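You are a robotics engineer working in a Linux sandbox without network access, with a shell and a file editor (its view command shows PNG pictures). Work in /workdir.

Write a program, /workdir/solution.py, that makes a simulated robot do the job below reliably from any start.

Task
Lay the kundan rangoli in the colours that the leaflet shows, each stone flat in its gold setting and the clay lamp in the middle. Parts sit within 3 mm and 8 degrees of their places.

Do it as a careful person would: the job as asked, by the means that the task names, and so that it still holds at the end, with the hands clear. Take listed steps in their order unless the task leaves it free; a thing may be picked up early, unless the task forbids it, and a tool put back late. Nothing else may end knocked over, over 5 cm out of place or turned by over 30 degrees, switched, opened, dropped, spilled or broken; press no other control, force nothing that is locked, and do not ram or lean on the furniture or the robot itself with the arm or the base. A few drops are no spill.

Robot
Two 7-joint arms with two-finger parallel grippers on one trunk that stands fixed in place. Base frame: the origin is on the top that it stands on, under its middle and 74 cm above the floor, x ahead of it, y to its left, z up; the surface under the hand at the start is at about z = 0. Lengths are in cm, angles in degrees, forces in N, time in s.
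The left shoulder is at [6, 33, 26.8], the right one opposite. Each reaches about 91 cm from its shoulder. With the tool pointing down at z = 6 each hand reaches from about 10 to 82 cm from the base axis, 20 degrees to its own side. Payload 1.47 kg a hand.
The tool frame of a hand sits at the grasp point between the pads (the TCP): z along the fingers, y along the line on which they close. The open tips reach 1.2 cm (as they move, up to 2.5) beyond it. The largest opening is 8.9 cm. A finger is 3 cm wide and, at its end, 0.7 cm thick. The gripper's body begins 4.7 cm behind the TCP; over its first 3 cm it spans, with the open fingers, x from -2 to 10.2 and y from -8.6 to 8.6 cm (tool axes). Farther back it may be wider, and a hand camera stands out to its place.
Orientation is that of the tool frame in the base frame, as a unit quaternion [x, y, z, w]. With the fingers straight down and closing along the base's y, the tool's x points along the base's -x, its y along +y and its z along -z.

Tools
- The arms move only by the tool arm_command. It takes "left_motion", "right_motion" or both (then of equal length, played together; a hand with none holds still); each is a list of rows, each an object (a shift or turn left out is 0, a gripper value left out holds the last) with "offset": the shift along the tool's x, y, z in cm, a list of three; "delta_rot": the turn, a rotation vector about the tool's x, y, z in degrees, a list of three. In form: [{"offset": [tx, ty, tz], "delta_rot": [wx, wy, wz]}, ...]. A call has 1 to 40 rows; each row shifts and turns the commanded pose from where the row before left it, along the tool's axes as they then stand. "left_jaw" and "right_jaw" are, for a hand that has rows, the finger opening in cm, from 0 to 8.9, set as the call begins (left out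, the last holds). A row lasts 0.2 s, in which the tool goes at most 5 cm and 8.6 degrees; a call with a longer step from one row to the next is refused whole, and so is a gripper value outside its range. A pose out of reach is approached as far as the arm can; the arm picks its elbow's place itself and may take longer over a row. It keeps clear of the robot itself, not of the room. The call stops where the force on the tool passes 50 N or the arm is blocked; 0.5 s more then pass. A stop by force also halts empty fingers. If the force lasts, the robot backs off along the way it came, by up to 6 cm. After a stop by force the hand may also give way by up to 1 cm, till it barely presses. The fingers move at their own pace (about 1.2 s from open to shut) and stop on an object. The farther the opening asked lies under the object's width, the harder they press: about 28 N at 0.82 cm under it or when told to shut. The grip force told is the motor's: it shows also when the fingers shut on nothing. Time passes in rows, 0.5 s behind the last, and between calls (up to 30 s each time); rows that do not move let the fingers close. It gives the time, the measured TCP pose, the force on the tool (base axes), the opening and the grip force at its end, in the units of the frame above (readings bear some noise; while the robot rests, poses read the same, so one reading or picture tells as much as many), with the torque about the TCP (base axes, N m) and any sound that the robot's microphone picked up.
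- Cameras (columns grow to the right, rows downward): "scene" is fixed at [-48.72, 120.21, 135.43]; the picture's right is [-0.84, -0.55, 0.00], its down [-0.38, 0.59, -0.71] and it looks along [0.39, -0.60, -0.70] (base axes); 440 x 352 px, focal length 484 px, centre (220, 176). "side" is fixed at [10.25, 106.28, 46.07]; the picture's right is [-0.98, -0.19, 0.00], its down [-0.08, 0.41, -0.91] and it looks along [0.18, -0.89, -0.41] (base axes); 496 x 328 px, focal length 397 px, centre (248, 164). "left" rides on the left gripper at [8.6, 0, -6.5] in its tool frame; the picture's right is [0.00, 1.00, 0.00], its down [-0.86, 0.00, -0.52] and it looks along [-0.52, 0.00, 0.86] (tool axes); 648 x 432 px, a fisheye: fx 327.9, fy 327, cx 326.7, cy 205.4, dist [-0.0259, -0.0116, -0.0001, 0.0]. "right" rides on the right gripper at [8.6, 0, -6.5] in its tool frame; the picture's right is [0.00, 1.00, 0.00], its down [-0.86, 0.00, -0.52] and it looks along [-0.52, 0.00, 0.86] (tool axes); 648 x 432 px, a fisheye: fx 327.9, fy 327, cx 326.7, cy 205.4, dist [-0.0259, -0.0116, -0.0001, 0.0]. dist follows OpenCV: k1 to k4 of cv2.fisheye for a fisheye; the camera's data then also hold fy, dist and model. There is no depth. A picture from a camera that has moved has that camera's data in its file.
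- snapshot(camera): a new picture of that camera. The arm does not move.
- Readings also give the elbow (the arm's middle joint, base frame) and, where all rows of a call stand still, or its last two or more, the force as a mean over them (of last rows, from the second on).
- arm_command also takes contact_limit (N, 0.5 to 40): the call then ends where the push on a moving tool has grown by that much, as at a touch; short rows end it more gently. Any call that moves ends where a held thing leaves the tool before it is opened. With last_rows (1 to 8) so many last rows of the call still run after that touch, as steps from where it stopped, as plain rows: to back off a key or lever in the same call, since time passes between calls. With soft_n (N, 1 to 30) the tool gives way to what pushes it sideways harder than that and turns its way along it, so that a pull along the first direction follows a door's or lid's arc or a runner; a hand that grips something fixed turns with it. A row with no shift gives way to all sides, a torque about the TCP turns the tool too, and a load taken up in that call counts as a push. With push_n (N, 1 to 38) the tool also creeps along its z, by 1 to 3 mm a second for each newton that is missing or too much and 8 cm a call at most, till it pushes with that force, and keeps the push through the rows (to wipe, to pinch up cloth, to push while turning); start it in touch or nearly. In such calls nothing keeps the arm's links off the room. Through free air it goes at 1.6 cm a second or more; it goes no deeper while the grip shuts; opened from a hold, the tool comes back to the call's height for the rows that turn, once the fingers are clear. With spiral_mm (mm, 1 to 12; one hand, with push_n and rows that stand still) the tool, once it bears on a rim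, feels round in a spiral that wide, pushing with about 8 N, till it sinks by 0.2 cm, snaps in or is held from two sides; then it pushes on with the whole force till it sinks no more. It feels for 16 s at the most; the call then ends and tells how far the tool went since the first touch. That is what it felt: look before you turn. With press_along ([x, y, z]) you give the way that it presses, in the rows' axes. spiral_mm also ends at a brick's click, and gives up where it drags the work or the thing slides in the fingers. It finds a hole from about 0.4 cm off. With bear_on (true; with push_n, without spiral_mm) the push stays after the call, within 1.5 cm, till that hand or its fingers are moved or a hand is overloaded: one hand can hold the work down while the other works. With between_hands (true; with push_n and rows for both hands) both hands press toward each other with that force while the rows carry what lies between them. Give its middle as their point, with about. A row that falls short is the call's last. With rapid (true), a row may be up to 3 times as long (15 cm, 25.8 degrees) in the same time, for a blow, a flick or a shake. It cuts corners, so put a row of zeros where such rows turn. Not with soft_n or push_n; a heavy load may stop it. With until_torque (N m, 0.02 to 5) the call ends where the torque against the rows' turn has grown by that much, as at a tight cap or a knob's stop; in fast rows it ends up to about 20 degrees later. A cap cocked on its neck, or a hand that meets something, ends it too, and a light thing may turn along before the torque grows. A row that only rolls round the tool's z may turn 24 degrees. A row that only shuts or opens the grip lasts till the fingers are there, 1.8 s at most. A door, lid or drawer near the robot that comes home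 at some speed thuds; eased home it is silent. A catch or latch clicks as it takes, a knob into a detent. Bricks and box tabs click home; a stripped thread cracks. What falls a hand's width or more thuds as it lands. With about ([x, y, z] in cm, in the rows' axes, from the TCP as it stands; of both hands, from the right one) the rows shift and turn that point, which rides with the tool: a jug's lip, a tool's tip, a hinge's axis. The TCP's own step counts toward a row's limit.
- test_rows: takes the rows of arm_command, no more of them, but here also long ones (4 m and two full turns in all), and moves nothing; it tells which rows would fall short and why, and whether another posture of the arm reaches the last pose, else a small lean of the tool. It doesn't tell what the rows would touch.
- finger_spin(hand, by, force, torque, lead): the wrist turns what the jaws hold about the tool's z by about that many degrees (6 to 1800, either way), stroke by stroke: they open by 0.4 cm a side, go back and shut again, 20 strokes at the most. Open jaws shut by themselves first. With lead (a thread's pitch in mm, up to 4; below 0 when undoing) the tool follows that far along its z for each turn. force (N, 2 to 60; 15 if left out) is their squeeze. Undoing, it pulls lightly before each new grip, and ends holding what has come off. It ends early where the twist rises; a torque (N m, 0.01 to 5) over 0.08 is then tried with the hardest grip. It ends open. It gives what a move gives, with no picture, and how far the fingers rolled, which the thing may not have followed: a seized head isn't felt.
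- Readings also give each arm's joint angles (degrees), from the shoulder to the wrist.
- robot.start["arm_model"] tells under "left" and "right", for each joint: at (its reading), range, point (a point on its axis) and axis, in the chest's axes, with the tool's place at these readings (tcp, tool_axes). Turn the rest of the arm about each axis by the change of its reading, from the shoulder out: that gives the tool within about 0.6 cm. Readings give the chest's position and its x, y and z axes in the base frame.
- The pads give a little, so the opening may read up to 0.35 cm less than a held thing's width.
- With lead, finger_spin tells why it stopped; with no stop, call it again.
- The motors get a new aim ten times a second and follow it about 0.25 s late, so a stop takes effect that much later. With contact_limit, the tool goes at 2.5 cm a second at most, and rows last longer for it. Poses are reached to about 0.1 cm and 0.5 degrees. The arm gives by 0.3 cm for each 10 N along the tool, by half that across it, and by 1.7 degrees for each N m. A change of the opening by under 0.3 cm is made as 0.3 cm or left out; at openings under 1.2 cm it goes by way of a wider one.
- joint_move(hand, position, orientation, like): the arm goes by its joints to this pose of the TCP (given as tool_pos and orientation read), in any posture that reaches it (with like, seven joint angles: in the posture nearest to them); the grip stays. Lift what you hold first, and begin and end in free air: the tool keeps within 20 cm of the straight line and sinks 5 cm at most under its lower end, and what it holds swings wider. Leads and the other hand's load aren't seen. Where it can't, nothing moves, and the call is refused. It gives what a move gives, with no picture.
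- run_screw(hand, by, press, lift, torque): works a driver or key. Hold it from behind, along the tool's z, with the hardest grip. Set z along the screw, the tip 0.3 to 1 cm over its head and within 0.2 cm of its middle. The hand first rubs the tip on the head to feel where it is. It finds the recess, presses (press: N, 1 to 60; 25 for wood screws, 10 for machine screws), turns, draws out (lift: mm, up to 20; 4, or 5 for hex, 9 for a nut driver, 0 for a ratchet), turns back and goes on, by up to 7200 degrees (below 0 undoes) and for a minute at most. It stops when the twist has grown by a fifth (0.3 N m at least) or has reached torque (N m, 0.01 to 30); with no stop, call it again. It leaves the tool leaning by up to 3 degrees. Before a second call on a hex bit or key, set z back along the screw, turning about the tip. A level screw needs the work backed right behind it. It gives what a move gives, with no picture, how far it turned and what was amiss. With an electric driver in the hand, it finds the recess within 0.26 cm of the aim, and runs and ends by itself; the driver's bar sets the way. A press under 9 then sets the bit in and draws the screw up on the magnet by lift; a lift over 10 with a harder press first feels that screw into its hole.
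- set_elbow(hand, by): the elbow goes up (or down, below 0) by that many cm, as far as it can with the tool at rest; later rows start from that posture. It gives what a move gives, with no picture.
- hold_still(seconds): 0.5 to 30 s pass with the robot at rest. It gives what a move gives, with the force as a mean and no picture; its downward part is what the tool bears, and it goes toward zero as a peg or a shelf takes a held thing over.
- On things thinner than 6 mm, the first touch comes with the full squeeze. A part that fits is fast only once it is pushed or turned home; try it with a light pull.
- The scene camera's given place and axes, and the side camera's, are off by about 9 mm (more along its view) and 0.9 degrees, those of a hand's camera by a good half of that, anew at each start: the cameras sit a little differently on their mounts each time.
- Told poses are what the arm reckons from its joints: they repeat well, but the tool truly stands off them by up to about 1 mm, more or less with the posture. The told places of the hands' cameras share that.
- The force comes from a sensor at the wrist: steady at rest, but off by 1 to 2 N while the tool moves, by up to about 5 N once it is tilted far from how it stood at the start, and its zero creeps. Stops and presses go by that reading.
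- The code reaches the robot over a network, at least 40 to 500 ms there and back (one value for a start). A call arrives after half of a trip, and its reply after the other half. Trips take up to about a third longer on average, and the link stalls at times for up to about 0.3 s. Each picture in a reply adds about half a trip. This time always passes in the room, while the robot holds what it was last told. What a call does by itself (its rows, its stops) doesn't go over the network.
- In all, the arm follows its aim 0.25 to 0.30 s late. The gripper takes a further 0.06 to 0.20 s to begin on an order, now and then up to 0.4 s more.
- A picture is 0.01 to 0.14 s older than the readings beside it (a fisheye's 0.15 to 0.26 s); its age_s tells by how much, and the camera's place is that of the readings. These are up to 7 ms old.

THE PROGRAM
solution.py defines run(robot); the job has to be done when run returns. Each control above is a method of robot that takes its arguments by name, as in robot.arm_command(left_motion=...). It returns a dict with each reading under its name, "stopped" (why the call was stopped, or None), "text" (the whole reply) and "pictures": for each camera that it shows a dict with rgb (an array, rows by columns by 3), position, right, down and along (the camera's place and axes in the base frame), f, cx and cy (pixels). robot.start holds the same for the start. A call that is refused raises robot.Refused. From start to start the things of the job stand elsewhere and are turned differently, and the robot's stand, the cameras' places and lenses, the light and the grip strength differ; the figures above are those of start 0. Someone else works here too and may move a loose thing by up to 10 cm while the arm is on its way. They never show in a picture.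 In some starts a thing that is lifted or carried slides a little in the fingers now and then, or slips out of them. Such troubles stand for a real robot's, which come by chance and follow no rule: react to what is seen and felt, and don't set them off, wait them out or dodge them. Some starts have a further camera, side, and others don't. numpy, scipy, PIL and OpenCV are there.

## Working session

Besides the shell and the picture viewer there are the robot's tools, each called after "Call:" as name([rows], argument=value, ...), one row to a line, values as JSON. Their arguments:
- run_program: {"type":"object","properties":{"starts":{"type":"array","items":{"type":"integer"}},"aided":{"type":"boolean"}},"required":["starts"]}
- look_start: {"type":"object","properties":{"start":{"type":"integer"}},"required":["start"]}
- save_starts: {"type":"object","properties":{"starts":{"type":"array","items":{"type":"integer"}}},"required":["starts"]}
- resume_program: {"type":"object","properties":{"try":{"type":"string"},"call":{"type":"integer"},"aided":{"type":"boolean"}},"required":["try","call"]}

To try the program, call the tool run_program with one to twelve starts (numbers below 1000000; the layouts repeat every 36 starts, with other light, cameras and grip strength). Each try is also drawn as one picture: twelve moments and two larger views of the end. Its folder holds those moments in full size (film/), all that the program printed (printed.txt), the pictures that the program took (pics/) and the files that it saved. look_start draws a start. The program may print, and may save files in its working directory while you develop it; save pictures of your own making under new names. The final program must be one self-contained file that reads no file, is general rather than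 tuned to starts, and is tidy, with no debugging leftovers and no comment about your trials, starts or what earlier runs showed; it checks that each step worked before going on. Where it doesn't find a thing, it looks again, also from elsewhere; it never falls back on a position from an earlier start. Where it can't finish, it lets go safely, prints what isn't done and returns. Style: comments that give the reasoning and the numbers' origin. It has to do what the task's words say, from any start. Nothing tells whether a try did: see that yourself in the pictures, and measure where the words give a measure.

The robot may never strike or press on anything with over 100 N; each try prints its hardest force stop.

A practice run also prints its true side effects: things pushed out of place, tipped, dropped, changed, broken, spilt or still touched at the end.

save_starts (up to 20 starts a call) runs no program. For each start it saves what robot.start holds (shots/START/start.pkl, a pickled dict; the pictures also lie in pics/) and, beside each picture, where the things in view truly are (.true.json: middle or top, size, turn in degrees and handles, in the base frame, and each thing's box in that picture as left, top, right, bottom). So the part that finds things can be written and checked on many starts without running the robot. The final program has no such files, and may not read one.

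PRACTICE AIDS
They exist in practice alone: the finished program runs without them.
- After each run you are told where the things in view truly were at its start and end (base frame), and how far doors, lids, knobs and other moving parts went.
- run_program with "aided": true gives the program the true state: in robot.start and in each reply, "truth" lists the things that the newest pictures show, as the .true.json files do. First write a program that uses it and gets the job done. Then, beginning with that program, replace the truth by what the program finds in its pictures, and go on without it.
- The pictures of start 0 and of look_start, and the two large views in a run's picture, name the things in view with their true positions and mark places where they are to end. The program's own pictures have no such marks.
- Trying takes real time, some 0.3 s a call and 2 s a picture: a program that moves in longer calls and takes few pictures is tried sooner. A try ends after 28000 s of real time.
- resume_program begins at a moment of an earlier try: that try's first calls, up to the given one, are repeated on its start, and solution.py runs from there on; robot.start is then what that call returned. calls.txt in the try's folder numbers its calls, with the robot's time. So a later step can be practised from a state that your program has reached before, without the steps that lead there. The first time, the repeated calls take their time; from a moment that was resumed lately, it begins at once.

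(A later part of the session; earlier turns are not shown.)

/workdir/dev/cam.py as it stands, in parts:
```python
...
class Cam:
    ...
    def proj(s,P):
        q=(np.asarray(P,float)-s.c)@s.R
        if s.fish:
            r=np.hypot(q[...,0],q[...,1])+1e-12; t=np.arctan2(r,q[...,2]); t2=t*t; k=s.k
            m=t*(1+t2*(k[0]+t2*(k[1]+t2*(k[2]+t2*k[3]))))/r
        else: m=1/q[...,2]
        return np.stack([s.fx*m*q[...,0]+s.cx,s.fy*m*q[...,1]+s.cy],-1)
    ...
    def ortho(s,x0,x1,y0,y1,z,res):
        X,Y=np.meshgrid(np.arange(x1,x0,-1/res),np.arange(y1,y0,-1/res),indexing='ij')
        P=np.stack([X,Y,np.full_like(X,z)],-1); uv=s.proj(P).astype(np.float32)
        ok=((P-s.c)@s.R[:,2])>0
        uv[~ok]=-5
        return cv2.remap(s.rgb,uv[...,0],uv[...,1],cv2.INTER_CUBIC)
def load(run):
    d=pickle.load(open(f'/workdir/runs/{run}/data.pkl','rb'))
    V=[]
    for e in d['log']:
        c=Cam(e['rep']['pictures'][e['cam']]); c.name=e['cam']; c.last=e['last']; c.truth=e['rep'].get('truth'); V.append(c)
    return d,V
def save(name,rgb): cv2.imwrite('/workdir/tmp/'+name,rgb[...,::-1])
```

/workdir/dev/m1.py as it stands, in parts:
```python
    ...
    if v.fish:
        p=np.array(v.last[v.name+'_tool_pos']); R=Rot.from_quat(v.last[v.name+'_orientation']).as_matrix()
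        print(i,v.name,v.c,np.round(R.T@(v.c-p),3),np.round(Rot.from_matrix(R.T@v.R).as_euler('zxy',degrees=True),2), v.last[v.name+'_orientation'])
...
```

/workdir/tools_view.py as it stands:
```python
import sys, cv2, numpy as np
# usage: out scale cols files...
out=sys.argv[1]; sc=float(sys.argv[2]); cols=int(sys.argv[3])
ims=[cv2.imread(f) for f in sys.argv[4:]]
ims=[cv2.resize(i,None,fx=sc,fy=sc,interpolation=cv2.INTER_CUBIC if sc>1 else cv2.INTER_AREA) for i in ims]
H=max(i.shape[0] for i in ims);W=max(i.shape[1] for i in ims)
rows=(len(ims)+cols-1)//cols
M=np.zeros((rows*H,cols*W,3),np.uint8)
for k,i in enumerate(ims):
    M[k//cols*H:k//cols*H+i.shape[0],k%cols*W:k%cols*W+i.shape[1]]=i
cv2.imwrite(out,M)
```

View /workdir/tmp/a.png

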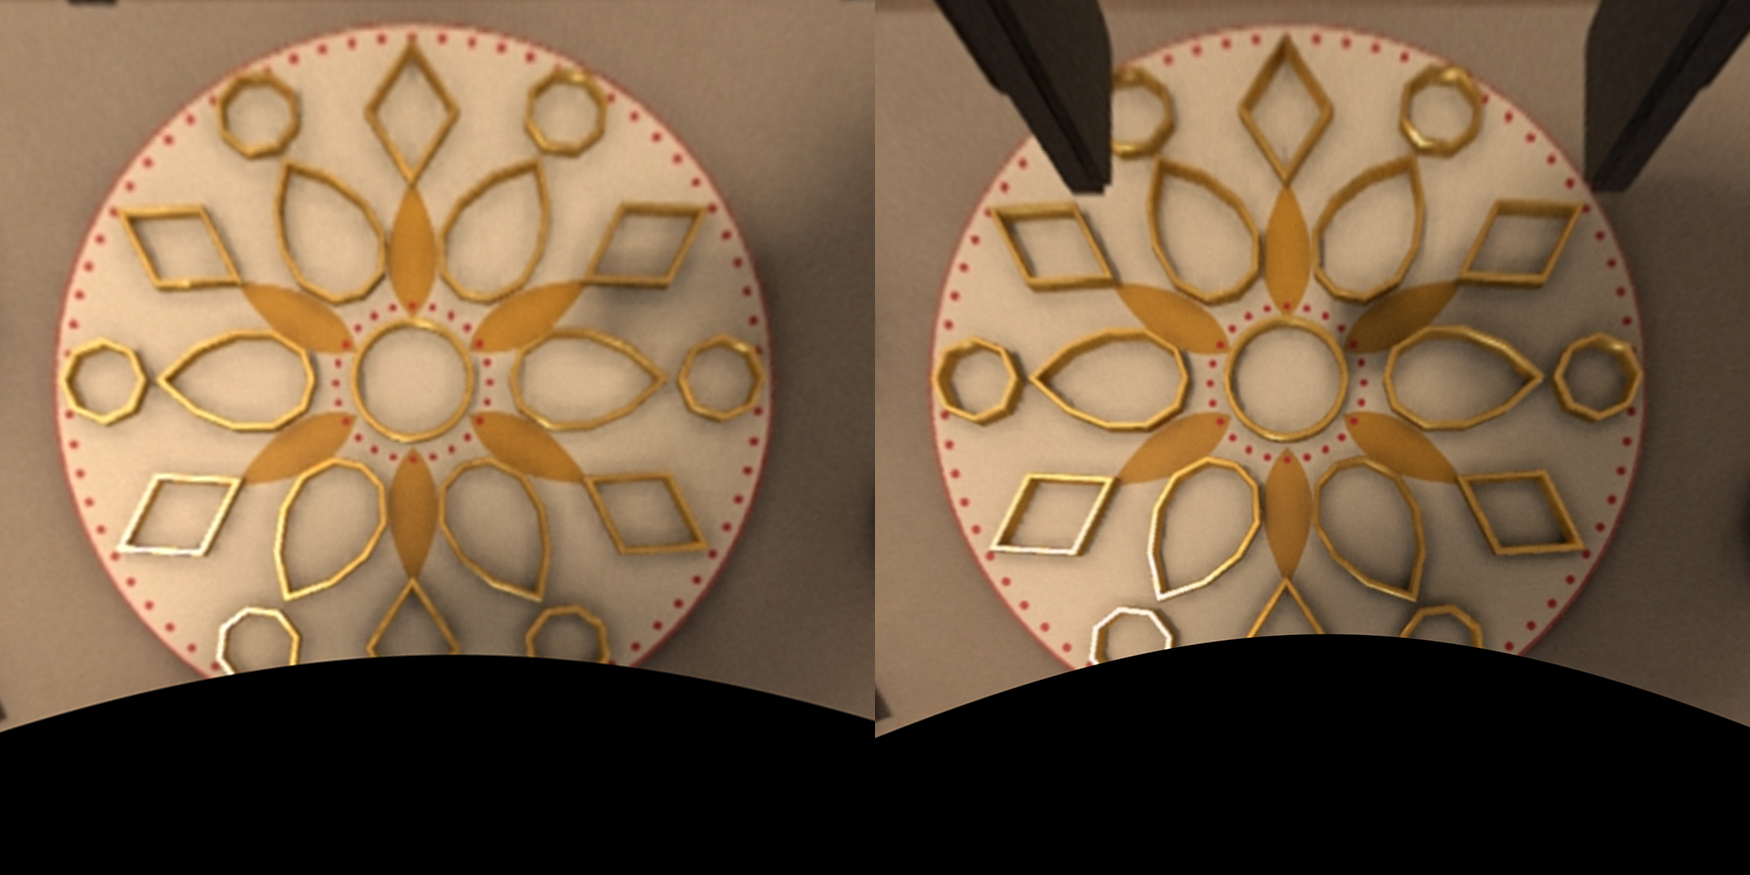

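```bash
cd /workdir/dev; cat > m2.py <<'E'
from cam import *
from scipy.optimize import least_squares
import copy
d,V=load('004_start0')
V=[v for v in V if v.name=='left'][:17]
def dots(v):
    f=v.rgb.astype(np.float32)+4
    red=np.log(f[...,0]/f[...,1])-0.0*np.log(f[...,1]/f[...,2])
    red=cv2.GaussianBlur(red,(0,0),0.7)
    th=red-cv2.morphologyEx(red,cv2.MORPH_OPEN,cv2.getStructuringElement(cv2.MORPH_ELLIPSE,(15,15)))
    gb=cv2.GaussianBlur(np.log(f[...,1]/f[...,2]),(0,0),0.7)
    mx=(th==cv2.dilate(th,np.ones((5,5))))&(th>0.2)&(gb<0.45)&(f[...,0]>60)
    out=[]
    for y,x in zip(*np.nonzero(mx)):
        if not(8<x<639 and 8<y<423): continue
        w=th[y-7:y+8,x-7:x+8]; m=(w>0.5*th[y,x]).astype(np.uint8); n,l=cv2.connectedComponents(m); m=l==l[7,7]
        if m[0].any() or m[-1].any() or m[:,0].any() or m[:,-1].any(): continue
        w=(w-0.5*th[y,x])*m; yy,xx=np.mgrid[-7:8,-7:8]
        out.append((x+(w*xx).sum()/w.sum(),y+(w*yy).sum()/w.sum()))
    return np.array(out)
D=[dots(v) for v in V]
def model(p):
    a=np.radians(np.r_[np.arange(72)*5,np.arange(24)*15]+p[3]); r=np.r_[[p[4]]*72,[p[5]]*24]
    return np.stack([p[0]+r*np.cos(a),p[1]+r*np.sin(a),np.full(96,p[2])],1)
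def adj(v,p):
    c=copy.copy(v); c.c=v.c+v.R@p[6:9]; c.R=v.R@Rot.from_rotvec(p[9:12],degrees=True).as_matrix()
    c.fx=v.fx*(1+p[12]); c.fy=v.fy*(1+p[12]); c.cx=v.cx+p[13]; c.cy=v.cy+p[14]; c.k=v.k+np.r_[p[15],0,0,0]
    return c
p=np.r_[34.8,16.45,1.8,0,13.7,3.05,np.zeros(10)]
for it,(gate,use) in enumerate([(5,[0,2]),(5,[0,1,2,6]),(5,[0,1,2,3,6,7]),(5,range(17)),(4,range(17)),(2,range(17)),(1.5,range(17))]):
    M=[]
    for i in use:
        uv=adj(V[i],p).proj(model(p)); dd=np.linalg.norm(uv[:,None]-D[i][None],axis=2); j=dd.argmin(1); ok=dd.min(1)<gate
        M.append((i,np.nonzero(ok)[0],D[i][j[ok]]))
    def res(p,prior=True):
        m=model(p); r=[(adj(V[i],p).proj(m[k])-uv).ravel() for i,k,uv in M]
        return np.concatenate(r+[p[6:9]*0.5,p[9:12]*0.5,p[12:]*np.array([100,.3,.3,100])*(1 if it>3 else 100)]) if prior else r
    s=least_squares(res,p,loss='soft_l1',f_scale=0.4); p=s.x
    print(np.round(p,3),[ (len(r)//2,round(float(np.sqrt(np.mean(r**2))),2)) for r in res(p,False) if len(r)])
# per-view free pose
for i,k,uv in M:
    if len(k)<15: continue
    c=adj(V[i],p)
    def r2(x):
        cc=copy.copy(c); cc.c=c.c+x[:3]; cc.R=Rot.from_rotvec(x[3:],degrees=True).as_matrix()@c.R
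        return (cc.proj(model(p)[k])-uv).ravel()
    s=least_squares(r2,np.zeros(6),loss='soft_l1',f_scale=0.3); print(i,np.round(s.x,3),np.sqrt(np.mean(s.fun**2)).round(2))
np.save('/workdir/tmp/p004.npy',p)
E
python3 m2.py
```

```text
[ 3.4893e+01  1.6265e+01  2.1130e+00  4.1200e-01  1.3865e+01  3.0970e+00
 -3.9200e-01  3.5000e-01 -2.6400e-01  3.0000e-02  3.3700e-01 -8.0000e-02
  0.0000e+00  0.0000e+00 -0.0000e+00 -0.0000e+00] [(65, 0.16), (62, 0.14)]
[ 3.4556e+01  1.6323e+01  1.9920e+00  2.9900e-01  1.3876e+01  3.0990e+00
 -3.2700e-01 -1.4000e-02 -3.4400e-01 -8.0000e-03  3.1400e-01  4.0000e-02
  0.0000e+00 -0.0000e+00 -0.0000e+00 -0.0000e+00] [(65, 0.17), (48, 0.15), (62, 0.18), (63, 0.22)]
[ 3.4597e+01  1.6621e+01  1.9880e+00  3.1800e-01  1.3891e+01  3.1020e+00
 -4.7000e-02  2.4000e-02 -3.3400e-01  0.0000e+00  3.5600e-01  3.0000e-02
  0.0000e+00  0.0000e+00 -0.0000e+00 -0.0000e+00] [(65, 0.18), (48, 0.16), (62, 0.19), (19, 2.77), (63, 0.21), (9, 3.64)]
[ 3.4561e+01  1.6938e+01  1.8440e+00  1.2400e-01  1.3996e+01  3.1250e+00
  2.4800e-01 -4.4000e-02 -4.3200e-01 -1.1000e-02  3.1200e-01  1.7500e-01
  0.0000e+00 -1.0000e-03 -1.0000e-03 -0.0000e+00] [(65, 0.18), (48, 0.23), (62, 0.47), (68, 0.28), (18, 3.84), (55, 0.3), (63, 0.28), (60, 0.44), (6, 5.34), (7, 5.25), (6, 5.27), (5, 6.4), (51, 0.8), (30, 0.8), (8, 0.5), (12, 0.37)]
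[ 3.4536e+01  1.7033e+01  1.8700e+00  4.6000e-02  1.3985e+01  3.1210e+00
  3.7400e-01 -6.9000e-02 -4.7100e-01 -4.9000e-02  2.8500e-01  1.6400e-01
  1.0000e-03  2.9300e-01 -5.0300e-01 -2.0000e-03] [(65, 0.49), (48, 0.41), (62, 0.77), (68, 0.35), (62, 0.66), (55, 0.49), (63, 0.49), (60, 0.72), (57, 0.5), (59, 0.37), (57, 0.55), (57, 0.37), (51, 0.73), (29, 0.2), (15, 0.34), (12, 0.37)]
[ 3.4536e+01  1.7033e+01  1.8700e+00  4.8000e-02  1.3985e+01  3.1220e+00
  3.7400e-01 -6.9000e-02 -4.7600e-01 -5.4000e-02  2.8600e-01  1.6200e-01
  1.0000e-03  3.0300e-01 -4.7100e-01 -2.0000e-03] [(65, 0.49), (48, 0.41), (62, 0.77), (68, 0.35), (62, 0.66), (55, 0.48), (63, 0.49), (60, 0.72), (57, 0.5), (59, 0.37), (57, 0.55), (57, 0.37), (50, 0.72), (29, 0.19), (15, 0.33), (12, 0.37)]
[ 3.4536e+01  1.7033e+01  1.8690e+00  5.0000e-02  1.3986e+01  3.1220e+00
  3.7600e-01 -7.3000e-02 -4.6900e-01 -6.0000e-02  2.8700e-01  1.6000e-01
  1.0000e-03  3.2300e-01 -4.8400e-01 -2.0000e-03] [(64, 0.47), (48, 0.41), (61, 0.76), (67, 0.31), (62, 0.66), (55, 0.48), (63, 0.49), (59, 0.71), (57, 0.5), (59, 0.37), (57, 0.54), (57, 0.36), (49, 0.73), (29, 0.19), (15, 0.34), (12, 0.36)]
0 [ 0.001  0.04   0.01  -0.017  0.12  -0.12 ] 0.11
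1 [-0.004  0.042 -0.007 -0.018  0.072 -0.172] 0.12
2 [ 0.015  0.056 -0.047 -0.078  0.166 -0.104] 0.12
3 [-0.001  0.06   0.    -0.084 -0.058 -0.029] 0.17
4 [-0.019  0.023 -0.006  0.099 -0.143  0.014] 0.12
5 [-0.021  0.093 -0.01  -0.042 -0.019 -0.188] 0.16
6 [ 0.04   0.076 -0.007 -0.04   0.161 -0.094] 0.11
7 [ 0.036  0.019  0.015  0.118  0.165 -0.139] 0.1
8 [ 0.034 -0.018  0.087 -0.002  0.027  0.042] 0.09
9 [ 0.035 -0.009  0.092  0.051  0.029  0.062] 0.1
10 [ 0.065 -0.027  0.099  0.075  0.023  0.051] 0.09
11 [ 0.022 -0.033  0.051  0.06   0.003  0.023] 0.11
12 [ 0.007 -0.001  0.001 -0.195  0.031 -0.034] 0.16
13 [-0.01  -0.013  0.049  0.097 -0.026 -0.05 ] 0.1
14 [ 0.016 -0.018  0.049  0.102  0.04  -0.042] 0.13
```

```bash
cd /workdir/dev; cat > m3.py <<'E'
from cam import *
np.set_printoptions(suppress=True,precision=3,linewidth=150)
for s in (0,24):
  st=pickle.load(open(f'../shots/{s}/start.pkl','rb'))
  for h in ('left','right'):
    m=st['arm_model'][h]; P=np.array(m['point']); A=np.array(m['axis']); tcp=np.array(m['tcp']); T=np.array(m['tool_axes']).T
    for j in range(7):
        R=Rot.from_rotvec(-A[j]/np.linalg.norm(A[j])*m['at'][j],degrees=True).as_matrix()
        P[j+1:]=(P[j+1:]-P[j])@R.T+P[j]; A[j+1:]=A[j+1:]@R.T; tcp=R@(tcp-P[j])+P[j]; T=R@T
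    print(s,h,m['at'],m['range'] if s==0 else ''); print(np.hstack([P,A])); print(tcp, T.T.ravel())
E
python3 m3.py; cd ..; python3 - <<'E'
import cv2,numpy as np
ims=[]
for s,c in ((1,'side'),(4,'side'),(11,'side'),(3,'side')):
    i=cv2.imread(f'shots/{s}/pics/000_{c}.png'); ims.append(cv2.resize(i,None,fx=1.6,fy=1.6,interpolation=cv2.INTER_CUBIC))
E
python3 tools_view.py tmp/a.png 0.62 6 $(for i in $(seq 0 35); do echo shots/$i/pics/000_scene.png; done)
```

```text
0 left [74.73, -41.82, -44.6, 129.49, -27.97, 83.76, -138.19] [[-175.0, 175.0], [-116.0, 118.0], [-175.0, 175.0], [-3.0, 181.0], [-175.0, 175.0], [-95.0, 178.0], [-175.0, 175.0]]
[[ 6.    33.     0.     0.     0.    -1.   ]
 [ 6.    33.     0.    -0.     1.     0.   ]
 [ 6.    32.997 29.306  0.     0.    -1.   ]
 [11.25  32.996 29.301 -0.     1.     0.   ]
 [ 3.498 32.989 63.553 -0.     0.    -1.   ]
 [ 3.498 32.989 63.553 -0.     1.     0.   ]
 [-4.096 32.991 73.262 -0.     0.    -1.   ]]
[-4.088 32.995 88.232] [-1. -0.  0.  0. -1. -0.  0. -0.  1.]
0 right [42.62, -13.11, -4.03, 111.72, -0.92, 81.34, -141.19] [[-175.0, 175.0], [-116.0, 118.0], [-175.0, 175.0], [-3.0, 181.0], [-175.0, 175.0], [-95.0, 178.0], [-175.0, 175.0]]
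[[  6.    -33.      0.      0.      0.      1.   ]
 [  6.    -33.      0.      0.      1.      0.   ]
 [  6.001 -33.001  29.303  -0.      0.      1.   ]
 [ 11.248 -33.     29.306  -0.      1.     -0.   ]
 [  3.494 -32.995  63.557  -0.     -0.      1.   ]
 [  3.494 -32.995  63.557  -0.      1.      0.   ]
 [ -4.107 -33.006  73.259   0.      0.      1.   ]]
[ -4.11  -33.012  88.239] [-1. -0.  0.  0. -1.  0.  0.  0.  1.]
24 left [43.36, 2.62, 4.52, 105.16, -0.19, 72.25, -132.05] 
[[ 6.    33.     0.     0.     0.    -1.   ]
 [ 6.    33.     0.    -0.     1.     0.   ]
 [ 5.998 32.997 29.301  0.     0.    -1.   ]
 [11.249 32.999 29.3    0.     1.     0.   ]
 [ 3.495 33.006 63.55  -0.    -0.    -1.   ]
 [ 3.495 33.006 63.55   0.     1.    -0.   ]
 [-4.099 33.003 73.247 -0.     0.    -1.   ]]
[-4.1   33.003 88.227] [-1.  0.  0. -0. -1. -0.  0. -0.  1.]
24 right [-86.74, -14.22, -1.9, 127.25, -0.51, 66.95, 91.62] 
[[  6.    -33.      0.      0.      0.      1.   ]
 [  6.    -33.      0.     -0.      1.      0.   ]
 [  5.998 -33.     29.309  -0.     -0.      1.   ]
 [ 11.248 -32.996  29.299   0.      1.      0.   ]
 [  3.487 -33.001  63.545  -0.     -0.      1.   ]
 [  3.487 -33.001  63.545   0.      1.      0.   ]
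 [ -4.113 -33.004  73.247  -0.      0.      1.   ]]
[ -4.116 -32.999  88.227] [-1.  0. -0. -0. -1.  0. -0.  0.  1.]
```

View /workdir/tmp/a.png

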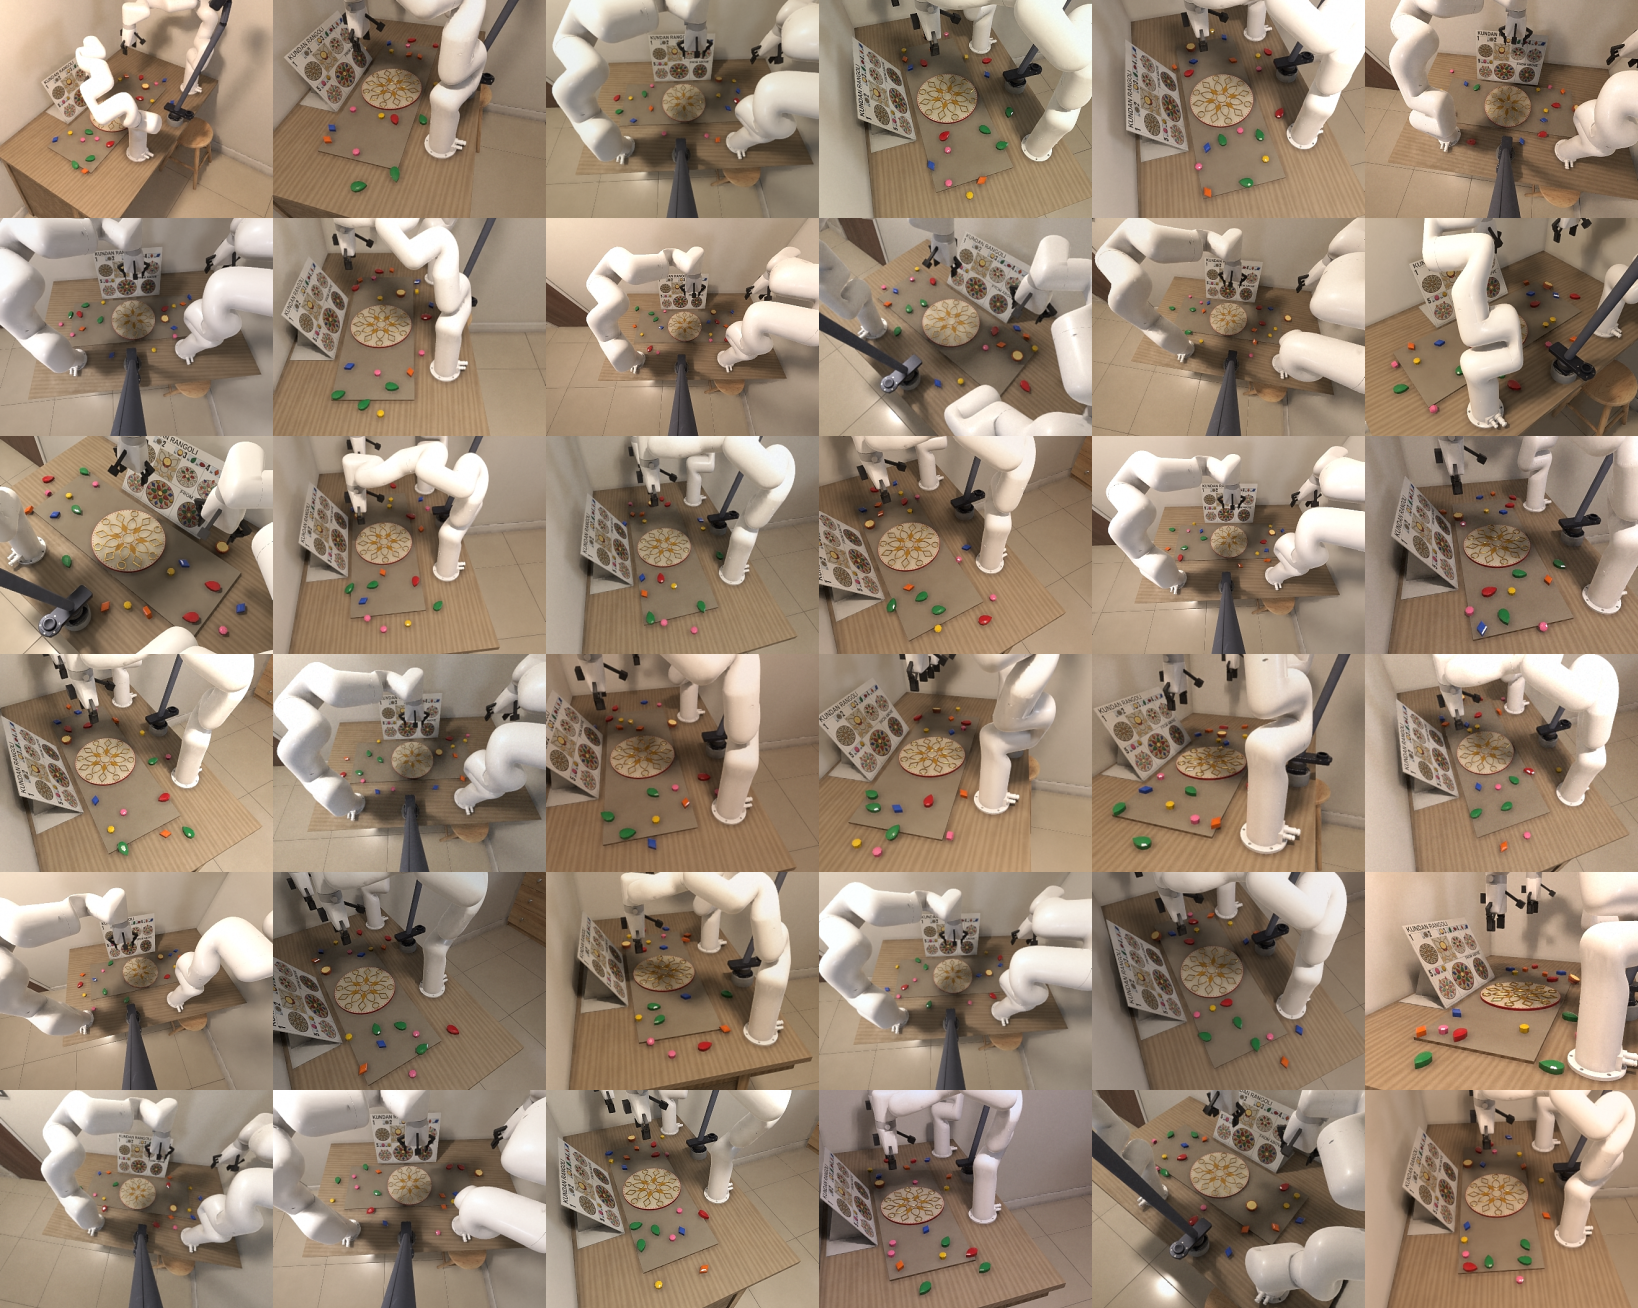

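```bash
cd /workdir/dev; cat > kin.py <<'E'
import numpy as np
from scipy.spatial.transform import Rotation as Rot
PT=np.array([[0,0,0],[0,0,0],[0,0,0],[5.25,0,29.3],[-2.5,0,63.55],[-2.5,0,63.55],[-10.1,0,73.25]])
TCP=np.array([-10.1,0,88.23]); TR=np.diag([-1.,-1,1])
SH={'left':np.array([6,33,26.8]),'right':np.array([6,-33,26.8])}
SG={'left':np.array([-1,1,-1,1,-1,1,-1]),'right':np.ones(7)}
def frames(h,q):
    q=np.array(q)*SG[h]; R=np.eye(3); t=SH[h].astype(float); F=[(R,t)]
    for j in range(7):
        r=Rot.from_euler('zy'[j%2],q[j],degrees=True).as_matrix()
        t=t+R@(PT[j]-r@PT[j]); R=R@r; F.append((R,t))
    F.append((R@TR,R@TCP+t)); return F
E
cat > ov.py <<'E'
from cam import *
from kin import *
import sys
exec(open('caps.py').read())
def draw(im,cam,rep,sc,hands=('left','right')):
    cols=[(0,0,255),(255,0,0),(0,160,0),(255,0,255),(0,160,200),(200,100,0),(120,0,200),(0,0,0),(255,255,0)]
    for h in hands:
        F=frames(h,rep[h+'_joint angles'])
        for l in range(9):
            m=np.zeros(im.shape[:2],np.uint8)
            for (k,a,b,r) in CAPS:
                if k!=l: continue
                R,t=F[k]; S=Rot.random(150,random_state=0).apply([1,0,0])*r
                P=np.vstack([R@np.array(a)+t+S,R@np.array(b)+t+S])
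                if ((P-cam.c)@cam.R[:,2]).min()<3: continue
                cv2.fillConvexPoly(m,cv2.convexHull(((cam.proj(P)+.5)*sc).astype(np.int32)),1)
            cs,_=cv2.findContours(m,cv2.RETR_EXTERNAL,cv2.CHAIN_APPROX_NONE); cv2.drawContours(im,cs,-1,cols[l],1)
    for a,b,r in FIXED:
        S=Rot.random(150,random_state=0).apply([1,0,0])*r; P=np.vstack([np.array(a)+S,np.array(b)+S])
        if ((P-cam.c)@cam.R[:,2]).min()<3: continue
        cv2.polylines(im,[cv2.convexHull(((cam.proj(P)+.5)*sc).astype(np.int32))],True,(0,255,0),1)
def one(cam,rep,sc=1.7,hands=('left','right')):
    im=cv2.resize(cam.rgb,None,fx=sc,fy=sc,interpolation=cv2.INTER_CUBIC); draw(im,cam,rep,sc,hands); return im
def grid(ims,cols):
    H=max(i.shape[0] for i in ims);W=max(i.shape[1] for i in ims); M=np.zeros(((len(ims)+cols-1)//cols*H,cols*W,3),np.uint8)
    for k,i in enumerate(ims): M[k//cols*H:k//cols*H+i.shape[0],k%cols*W:k%cols*W+i.shape[1]]=i
    return M
if __name__=='__main__':
    ims=[]
    for s,c in ((3,'side'),(4,'side'),(7,'side'),(11,'scene')):
        st=pickle.load(open(f'../shots/{s}/start.pkl','rb')); ims.append(one(Cam(st['pictures'][c]),st))
    d,V=load('004_start0'); ims+=[one(v,v.last) for v in V[-2:]]
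    save('a.png',grid(ims,2))
E
cat > caps.py <<'E'
CAPS=[(0,(0,0,-26),(0,0,-11),4.8),(1,(0,0,-11),(0,0,-1),4.8),(1,(0,0,0),(0,4,0),4.8),
(2,(0,6,0),(0,9,0),4.8),(2,(0,8,3),(0,0,15),4.6),(3,(0,0,17),(5.25,0,29.3),4.4),(3,(5.25,0,29.3),(5.25,-3,29.3),4.4),
(4,(5.25,-7,29.3),(5.25,-8,29.3),4),(4,(5.25,-8,29.3),(-2.5,0,42),4),(5,(-2.5,0,42),(-2.5,0,52),3.8),(5,(-2.5,0,52),(-2.5,5,63.55),3.5),
(6,(-2.5,0,63.55),(-10.1,0,63.55),4),(6,(-10.1,0,62),(-10.1,0,70),4),(7,(-10.1,0,72),(-10.1,0,80),3.8),(8,(8.6,0,-6.5),(8.6,0,-6.5),1.5)]
FIXED=[((0,0,0),(0,0,5),4.5)]
E
python3 ov.py
```

```text
(no output)
```

View /workdir/tmp/a.png

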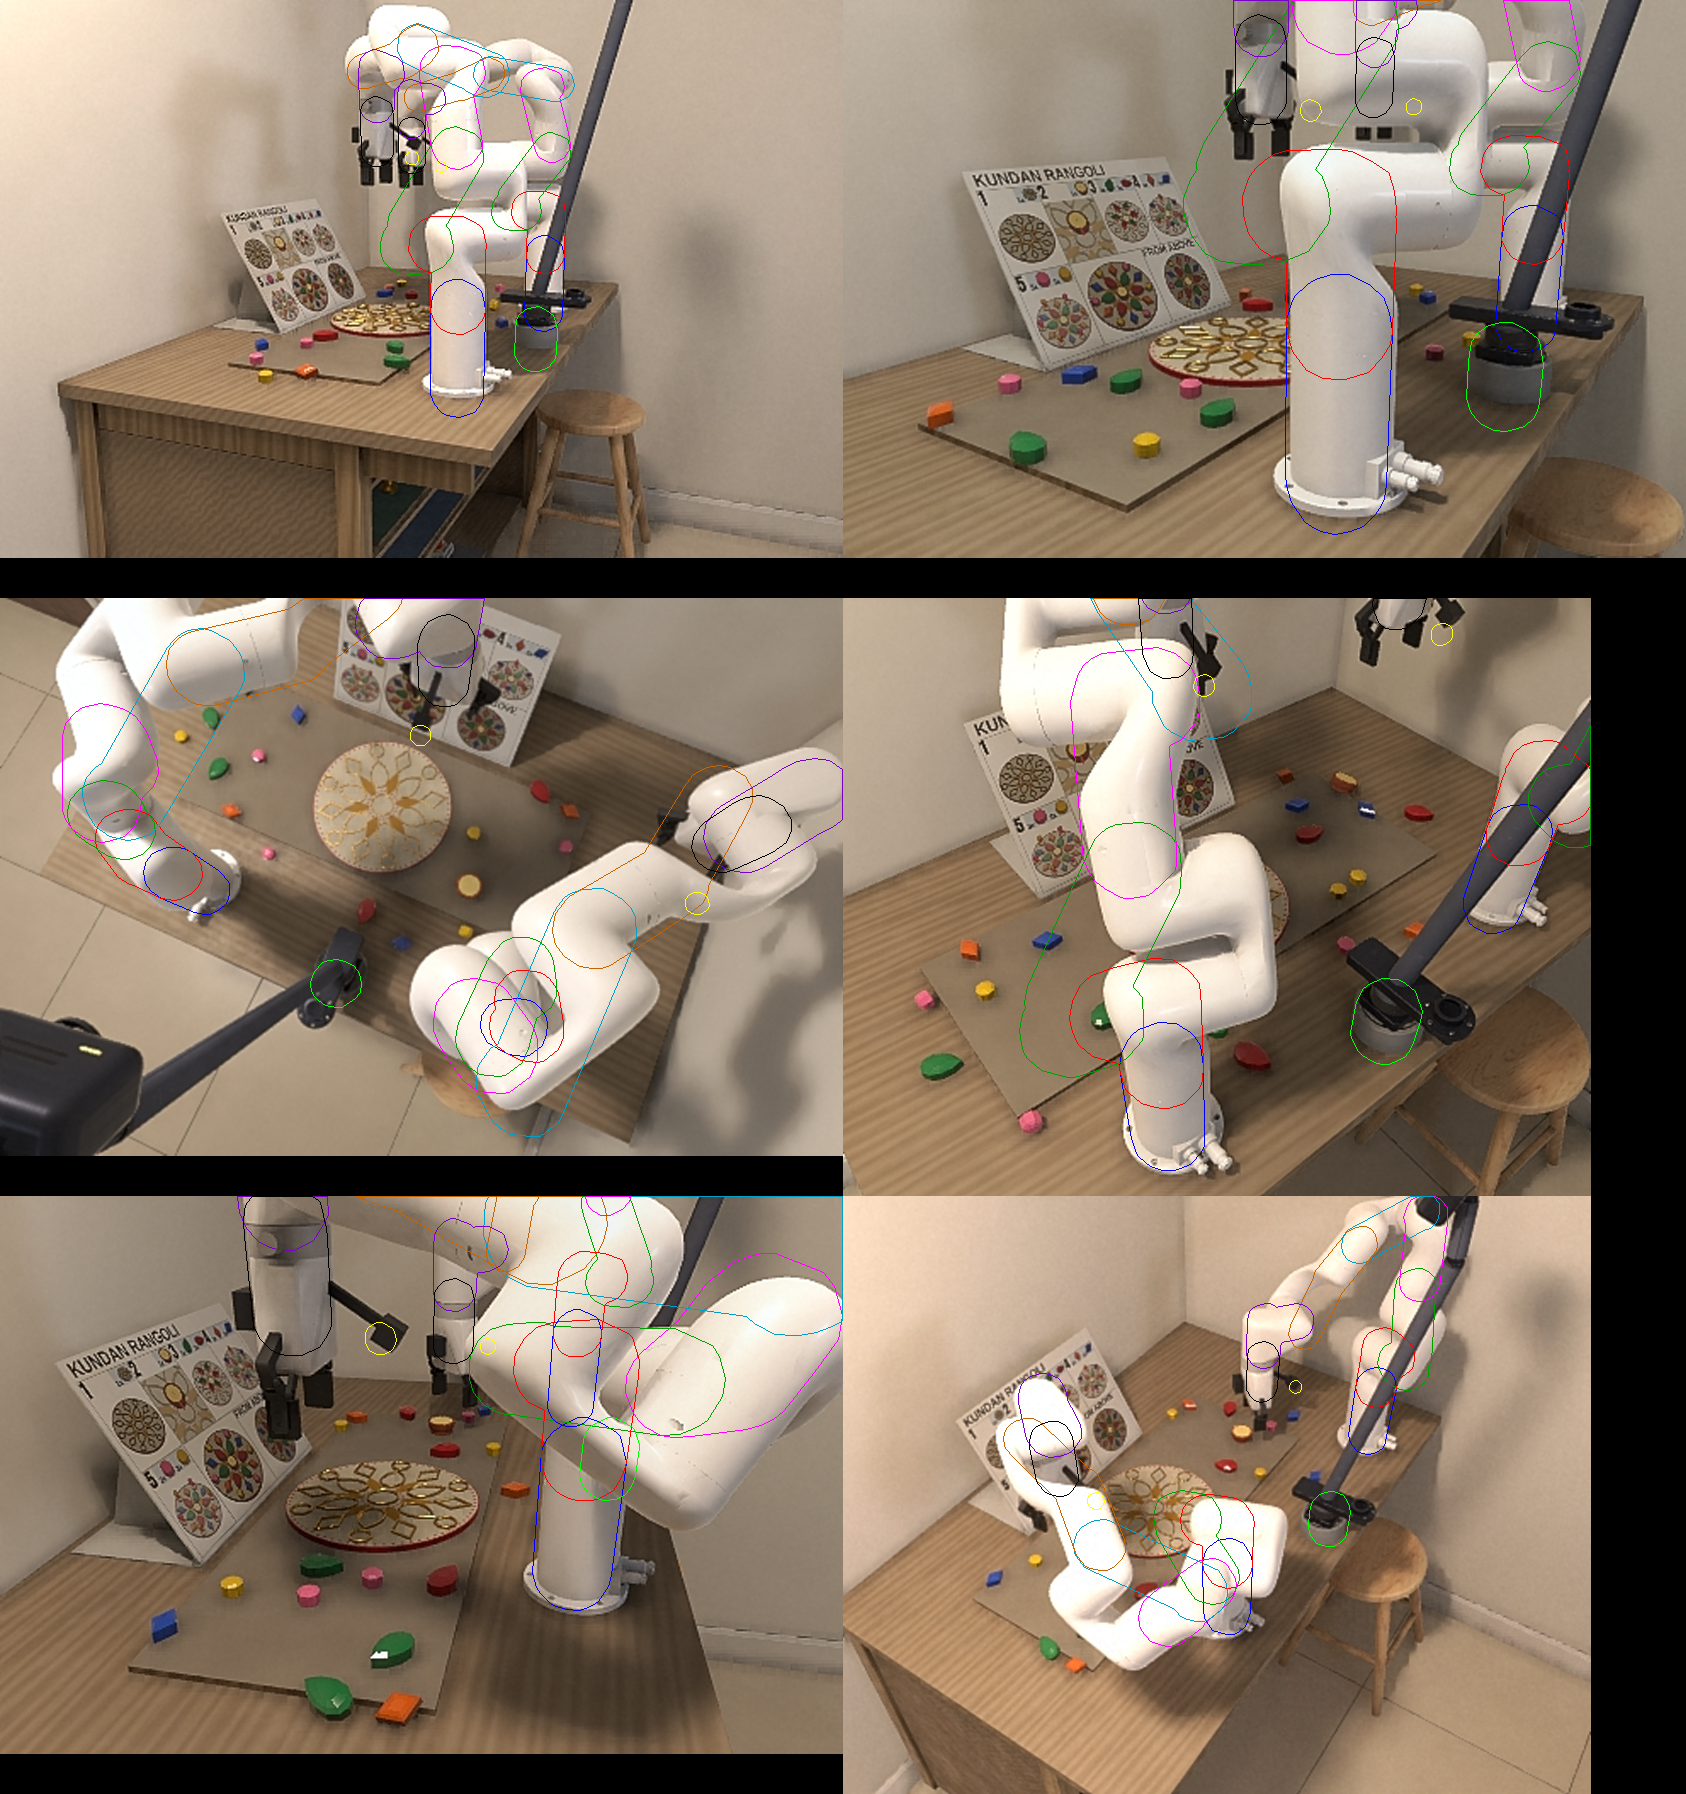

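```bash
cd /workdir/dev; sed -i 's|P=np.vstack(\[R@np.array(a)+t+S,R@np.array(b)+t+S\])|mi=np.array([1,-1 if h=="left" and k<8 else 1,1]); P=np.vstack([R@(np.array(a)*mi)+t+S,R@(np.array(b)*mi)+t+S])|' ov.py
cat > caps.py <<'E'
CAPS=[(0,(0,0,-26),(0,0,-11),4.6),(1,(0,0,-11),(0,0,-0.5),4.6),(1,(0,0,0),(0,6,0),4.6),
(2,(0,8.5,0),(0,8.5,12),4.6),(2,(0,8.5,12),(0,0,12),4.6),(2,(0,0,12),(0,0,18),4.4),(3,(0,0,18),(5.25,0,29.3),4.4),(3,(5.25,0,29.3),(5.25,-6,29.3),4.2),
(4,(5.25,-8,29.3),(-2.5,-8,38),4.2),(4,(-2.5,-8,38),(-2.5,0,39),4.2),(4,(-2.5,0,39),(-2.5,0,46),4.0),(5,(-2.5,0,46),(-2.5,0,51),3.9),(5,(-2.5,-2,52),(-2.5,-6.5,63.55),3.5),
(6,(-2.5,-5,63.55),(-2.5,1,63.55),3.8),(6,(-2.5,0,63.55),(-10.1,0,63.55),3.8),(6,(-10.1,0,63),(-10.1,0,70),4),(7,(-10.1,0,72),(-10.1,0,80),3.8),(8,(9,0,-7.2),(9,0,-7.2),1.8),(8,(9,0,-7.2),(3,0,-11),0.8)]
FIXED=[((0,0,0),(0,0,4),4.5),((6,0,10),(-8,0,10),3),((0,0,10),(-22,0,80),2.2)]
E
cat > ov2.py <<'E'
from ov import *
ims=[]
for s,c in ((3,'side'),(4,'side'),(7,'side'),(11,'scene')):
    st=pickle.load(open(f'../shots/{s}/start.pkl','rb')); ims.append(one(Cam(st['pictures'][c]),st,1.5))
d,V=load('004_start0'); ims+=[one(v,v.last,1.5) for v in V[-2:]]
save('a.png',grid(ims,2))
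E
python3 ov2.py
```

```text
(no output)
```

View /workdir/tmp/a.png

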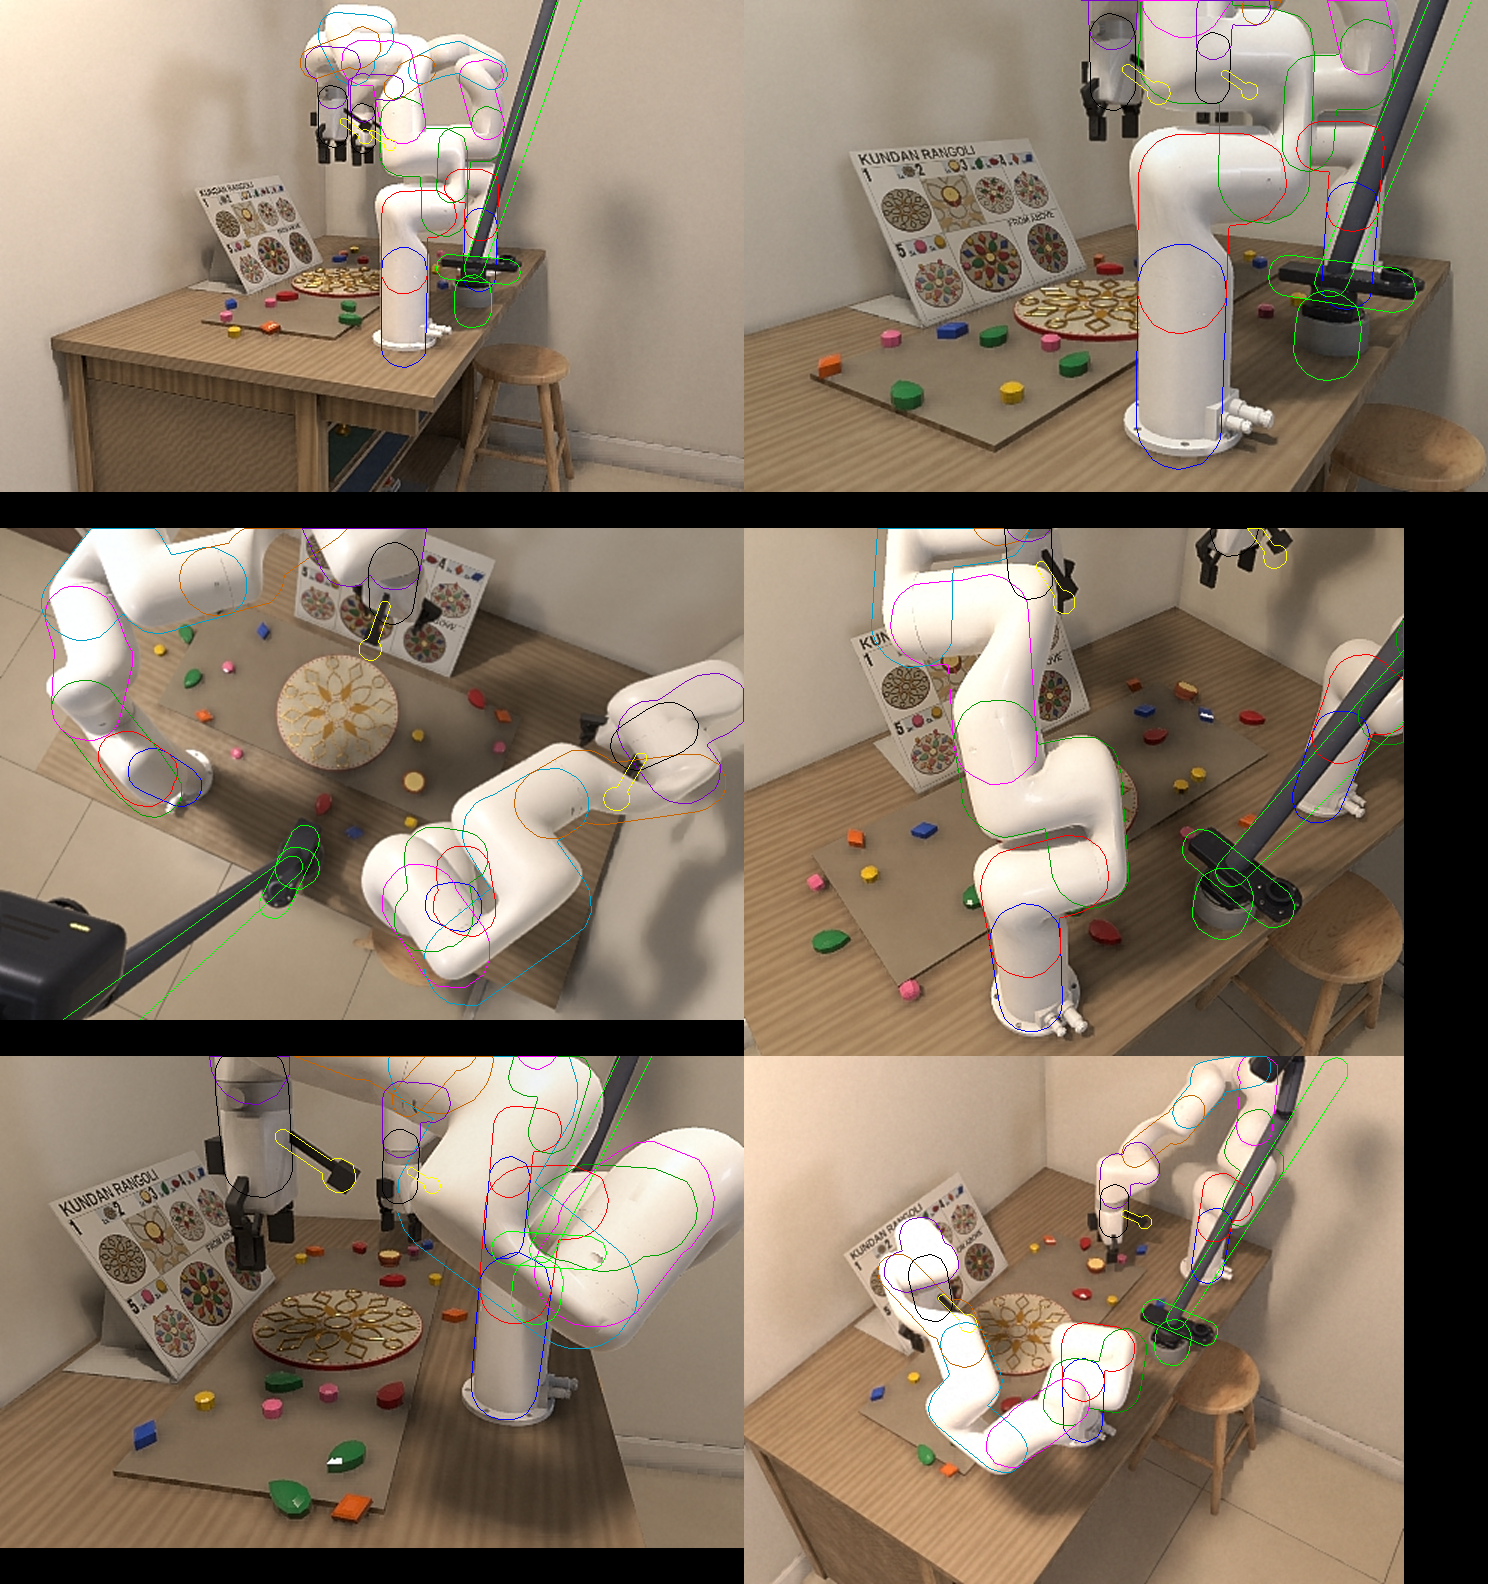

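```bash
cd /workdir/dev; cat > m4.py <<'E'
from ov import *
ims=[]
for s in (0,4,11,24,26,31):
    st=pickle.load(open(f'../shots/{s}/start.pkl','rb'))
    acc=np.zeros((450,900,3),np.uint8)
    for c in ('scene','right','left'):
        cam=Cam(st['pictures'][c]); o=cam.ortho(-10,80,-95,85,0.5,5)
        if c!='scene':
            cam.rgb=np.zeros_like(cam.rgb); cv2.circle(cam.rgb,(324,216),300,(255,255,255),-1); cam.rgb[330:]=0
            m=cam.ortho(-10,80,-95,85,0.5,5)[...,0]>200
            acc[m]=o[m]
        else: acc=o
    for g in range(-90,90,10): cv2.line(acc,((85-g)*5,0),((85-g)*5,8),(0,255,0)); cv2.putText(acc,str(g),((85-g)*5,20),0,0.35,(0,255,0))
    for g in range(-10,80,10): cv2.line(acc,(0,(80-g)*5),(900,(80-g)*5),(0,255,0)) if g in(0,50,70) else None; cv2.putText(acc,str(g),(0,(80-g)*5),0,0.35,(0,255,0))
    cv2.putText(acc,str(s),(400,440),0,0.8,(0,255,255))
    ims.append(acc)
save('a.png',grid(ims,2))
for s in range(36):
    st=pickle.load(open(f'../shots/{s}/start.pkl','rb'))
    print(s,[round(float(np.degrees(np.arctan2(*(-Rot.from_quat(st[h+'_orientation']).as_matrix()[1::-1,0]))))) for h in('left','right')],end='; ')
E
python3 m4.py
```

```text
0 [0, 0]; 1 [0, 0]; 2 [0, 0]; 3 [0, 0]; 4 [0, 0]; 5 [0, 0]; 6 [0, 0]; 7 [0, 0]; 8 [0, 0]; 9 [0, 0]; 10 [0, 0]; 11 [0, 0]; 12 [0, 0]; 13 [0, 0]; 14 [0, 0]; 15 [0, 0]; 16 [0, 0]; 17 [0, 0]; 18 [0, 0]; 19 [0, 0]; 20 [0, 0]; 21 [0, 0]; 22 [0, 0]; 23 [0, 0]; 24 [0, 0]; 25 [0, 0]; 26 [0, 0]; 27 [0, 0]; 28 [0, 0]; 29 [0, 0]; 30 [0, 0]; 31 [0, 0]; 32 [0, 0]; 33 [0, 0]; 34 [0, 0]; 35 [0, 0]; 
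```

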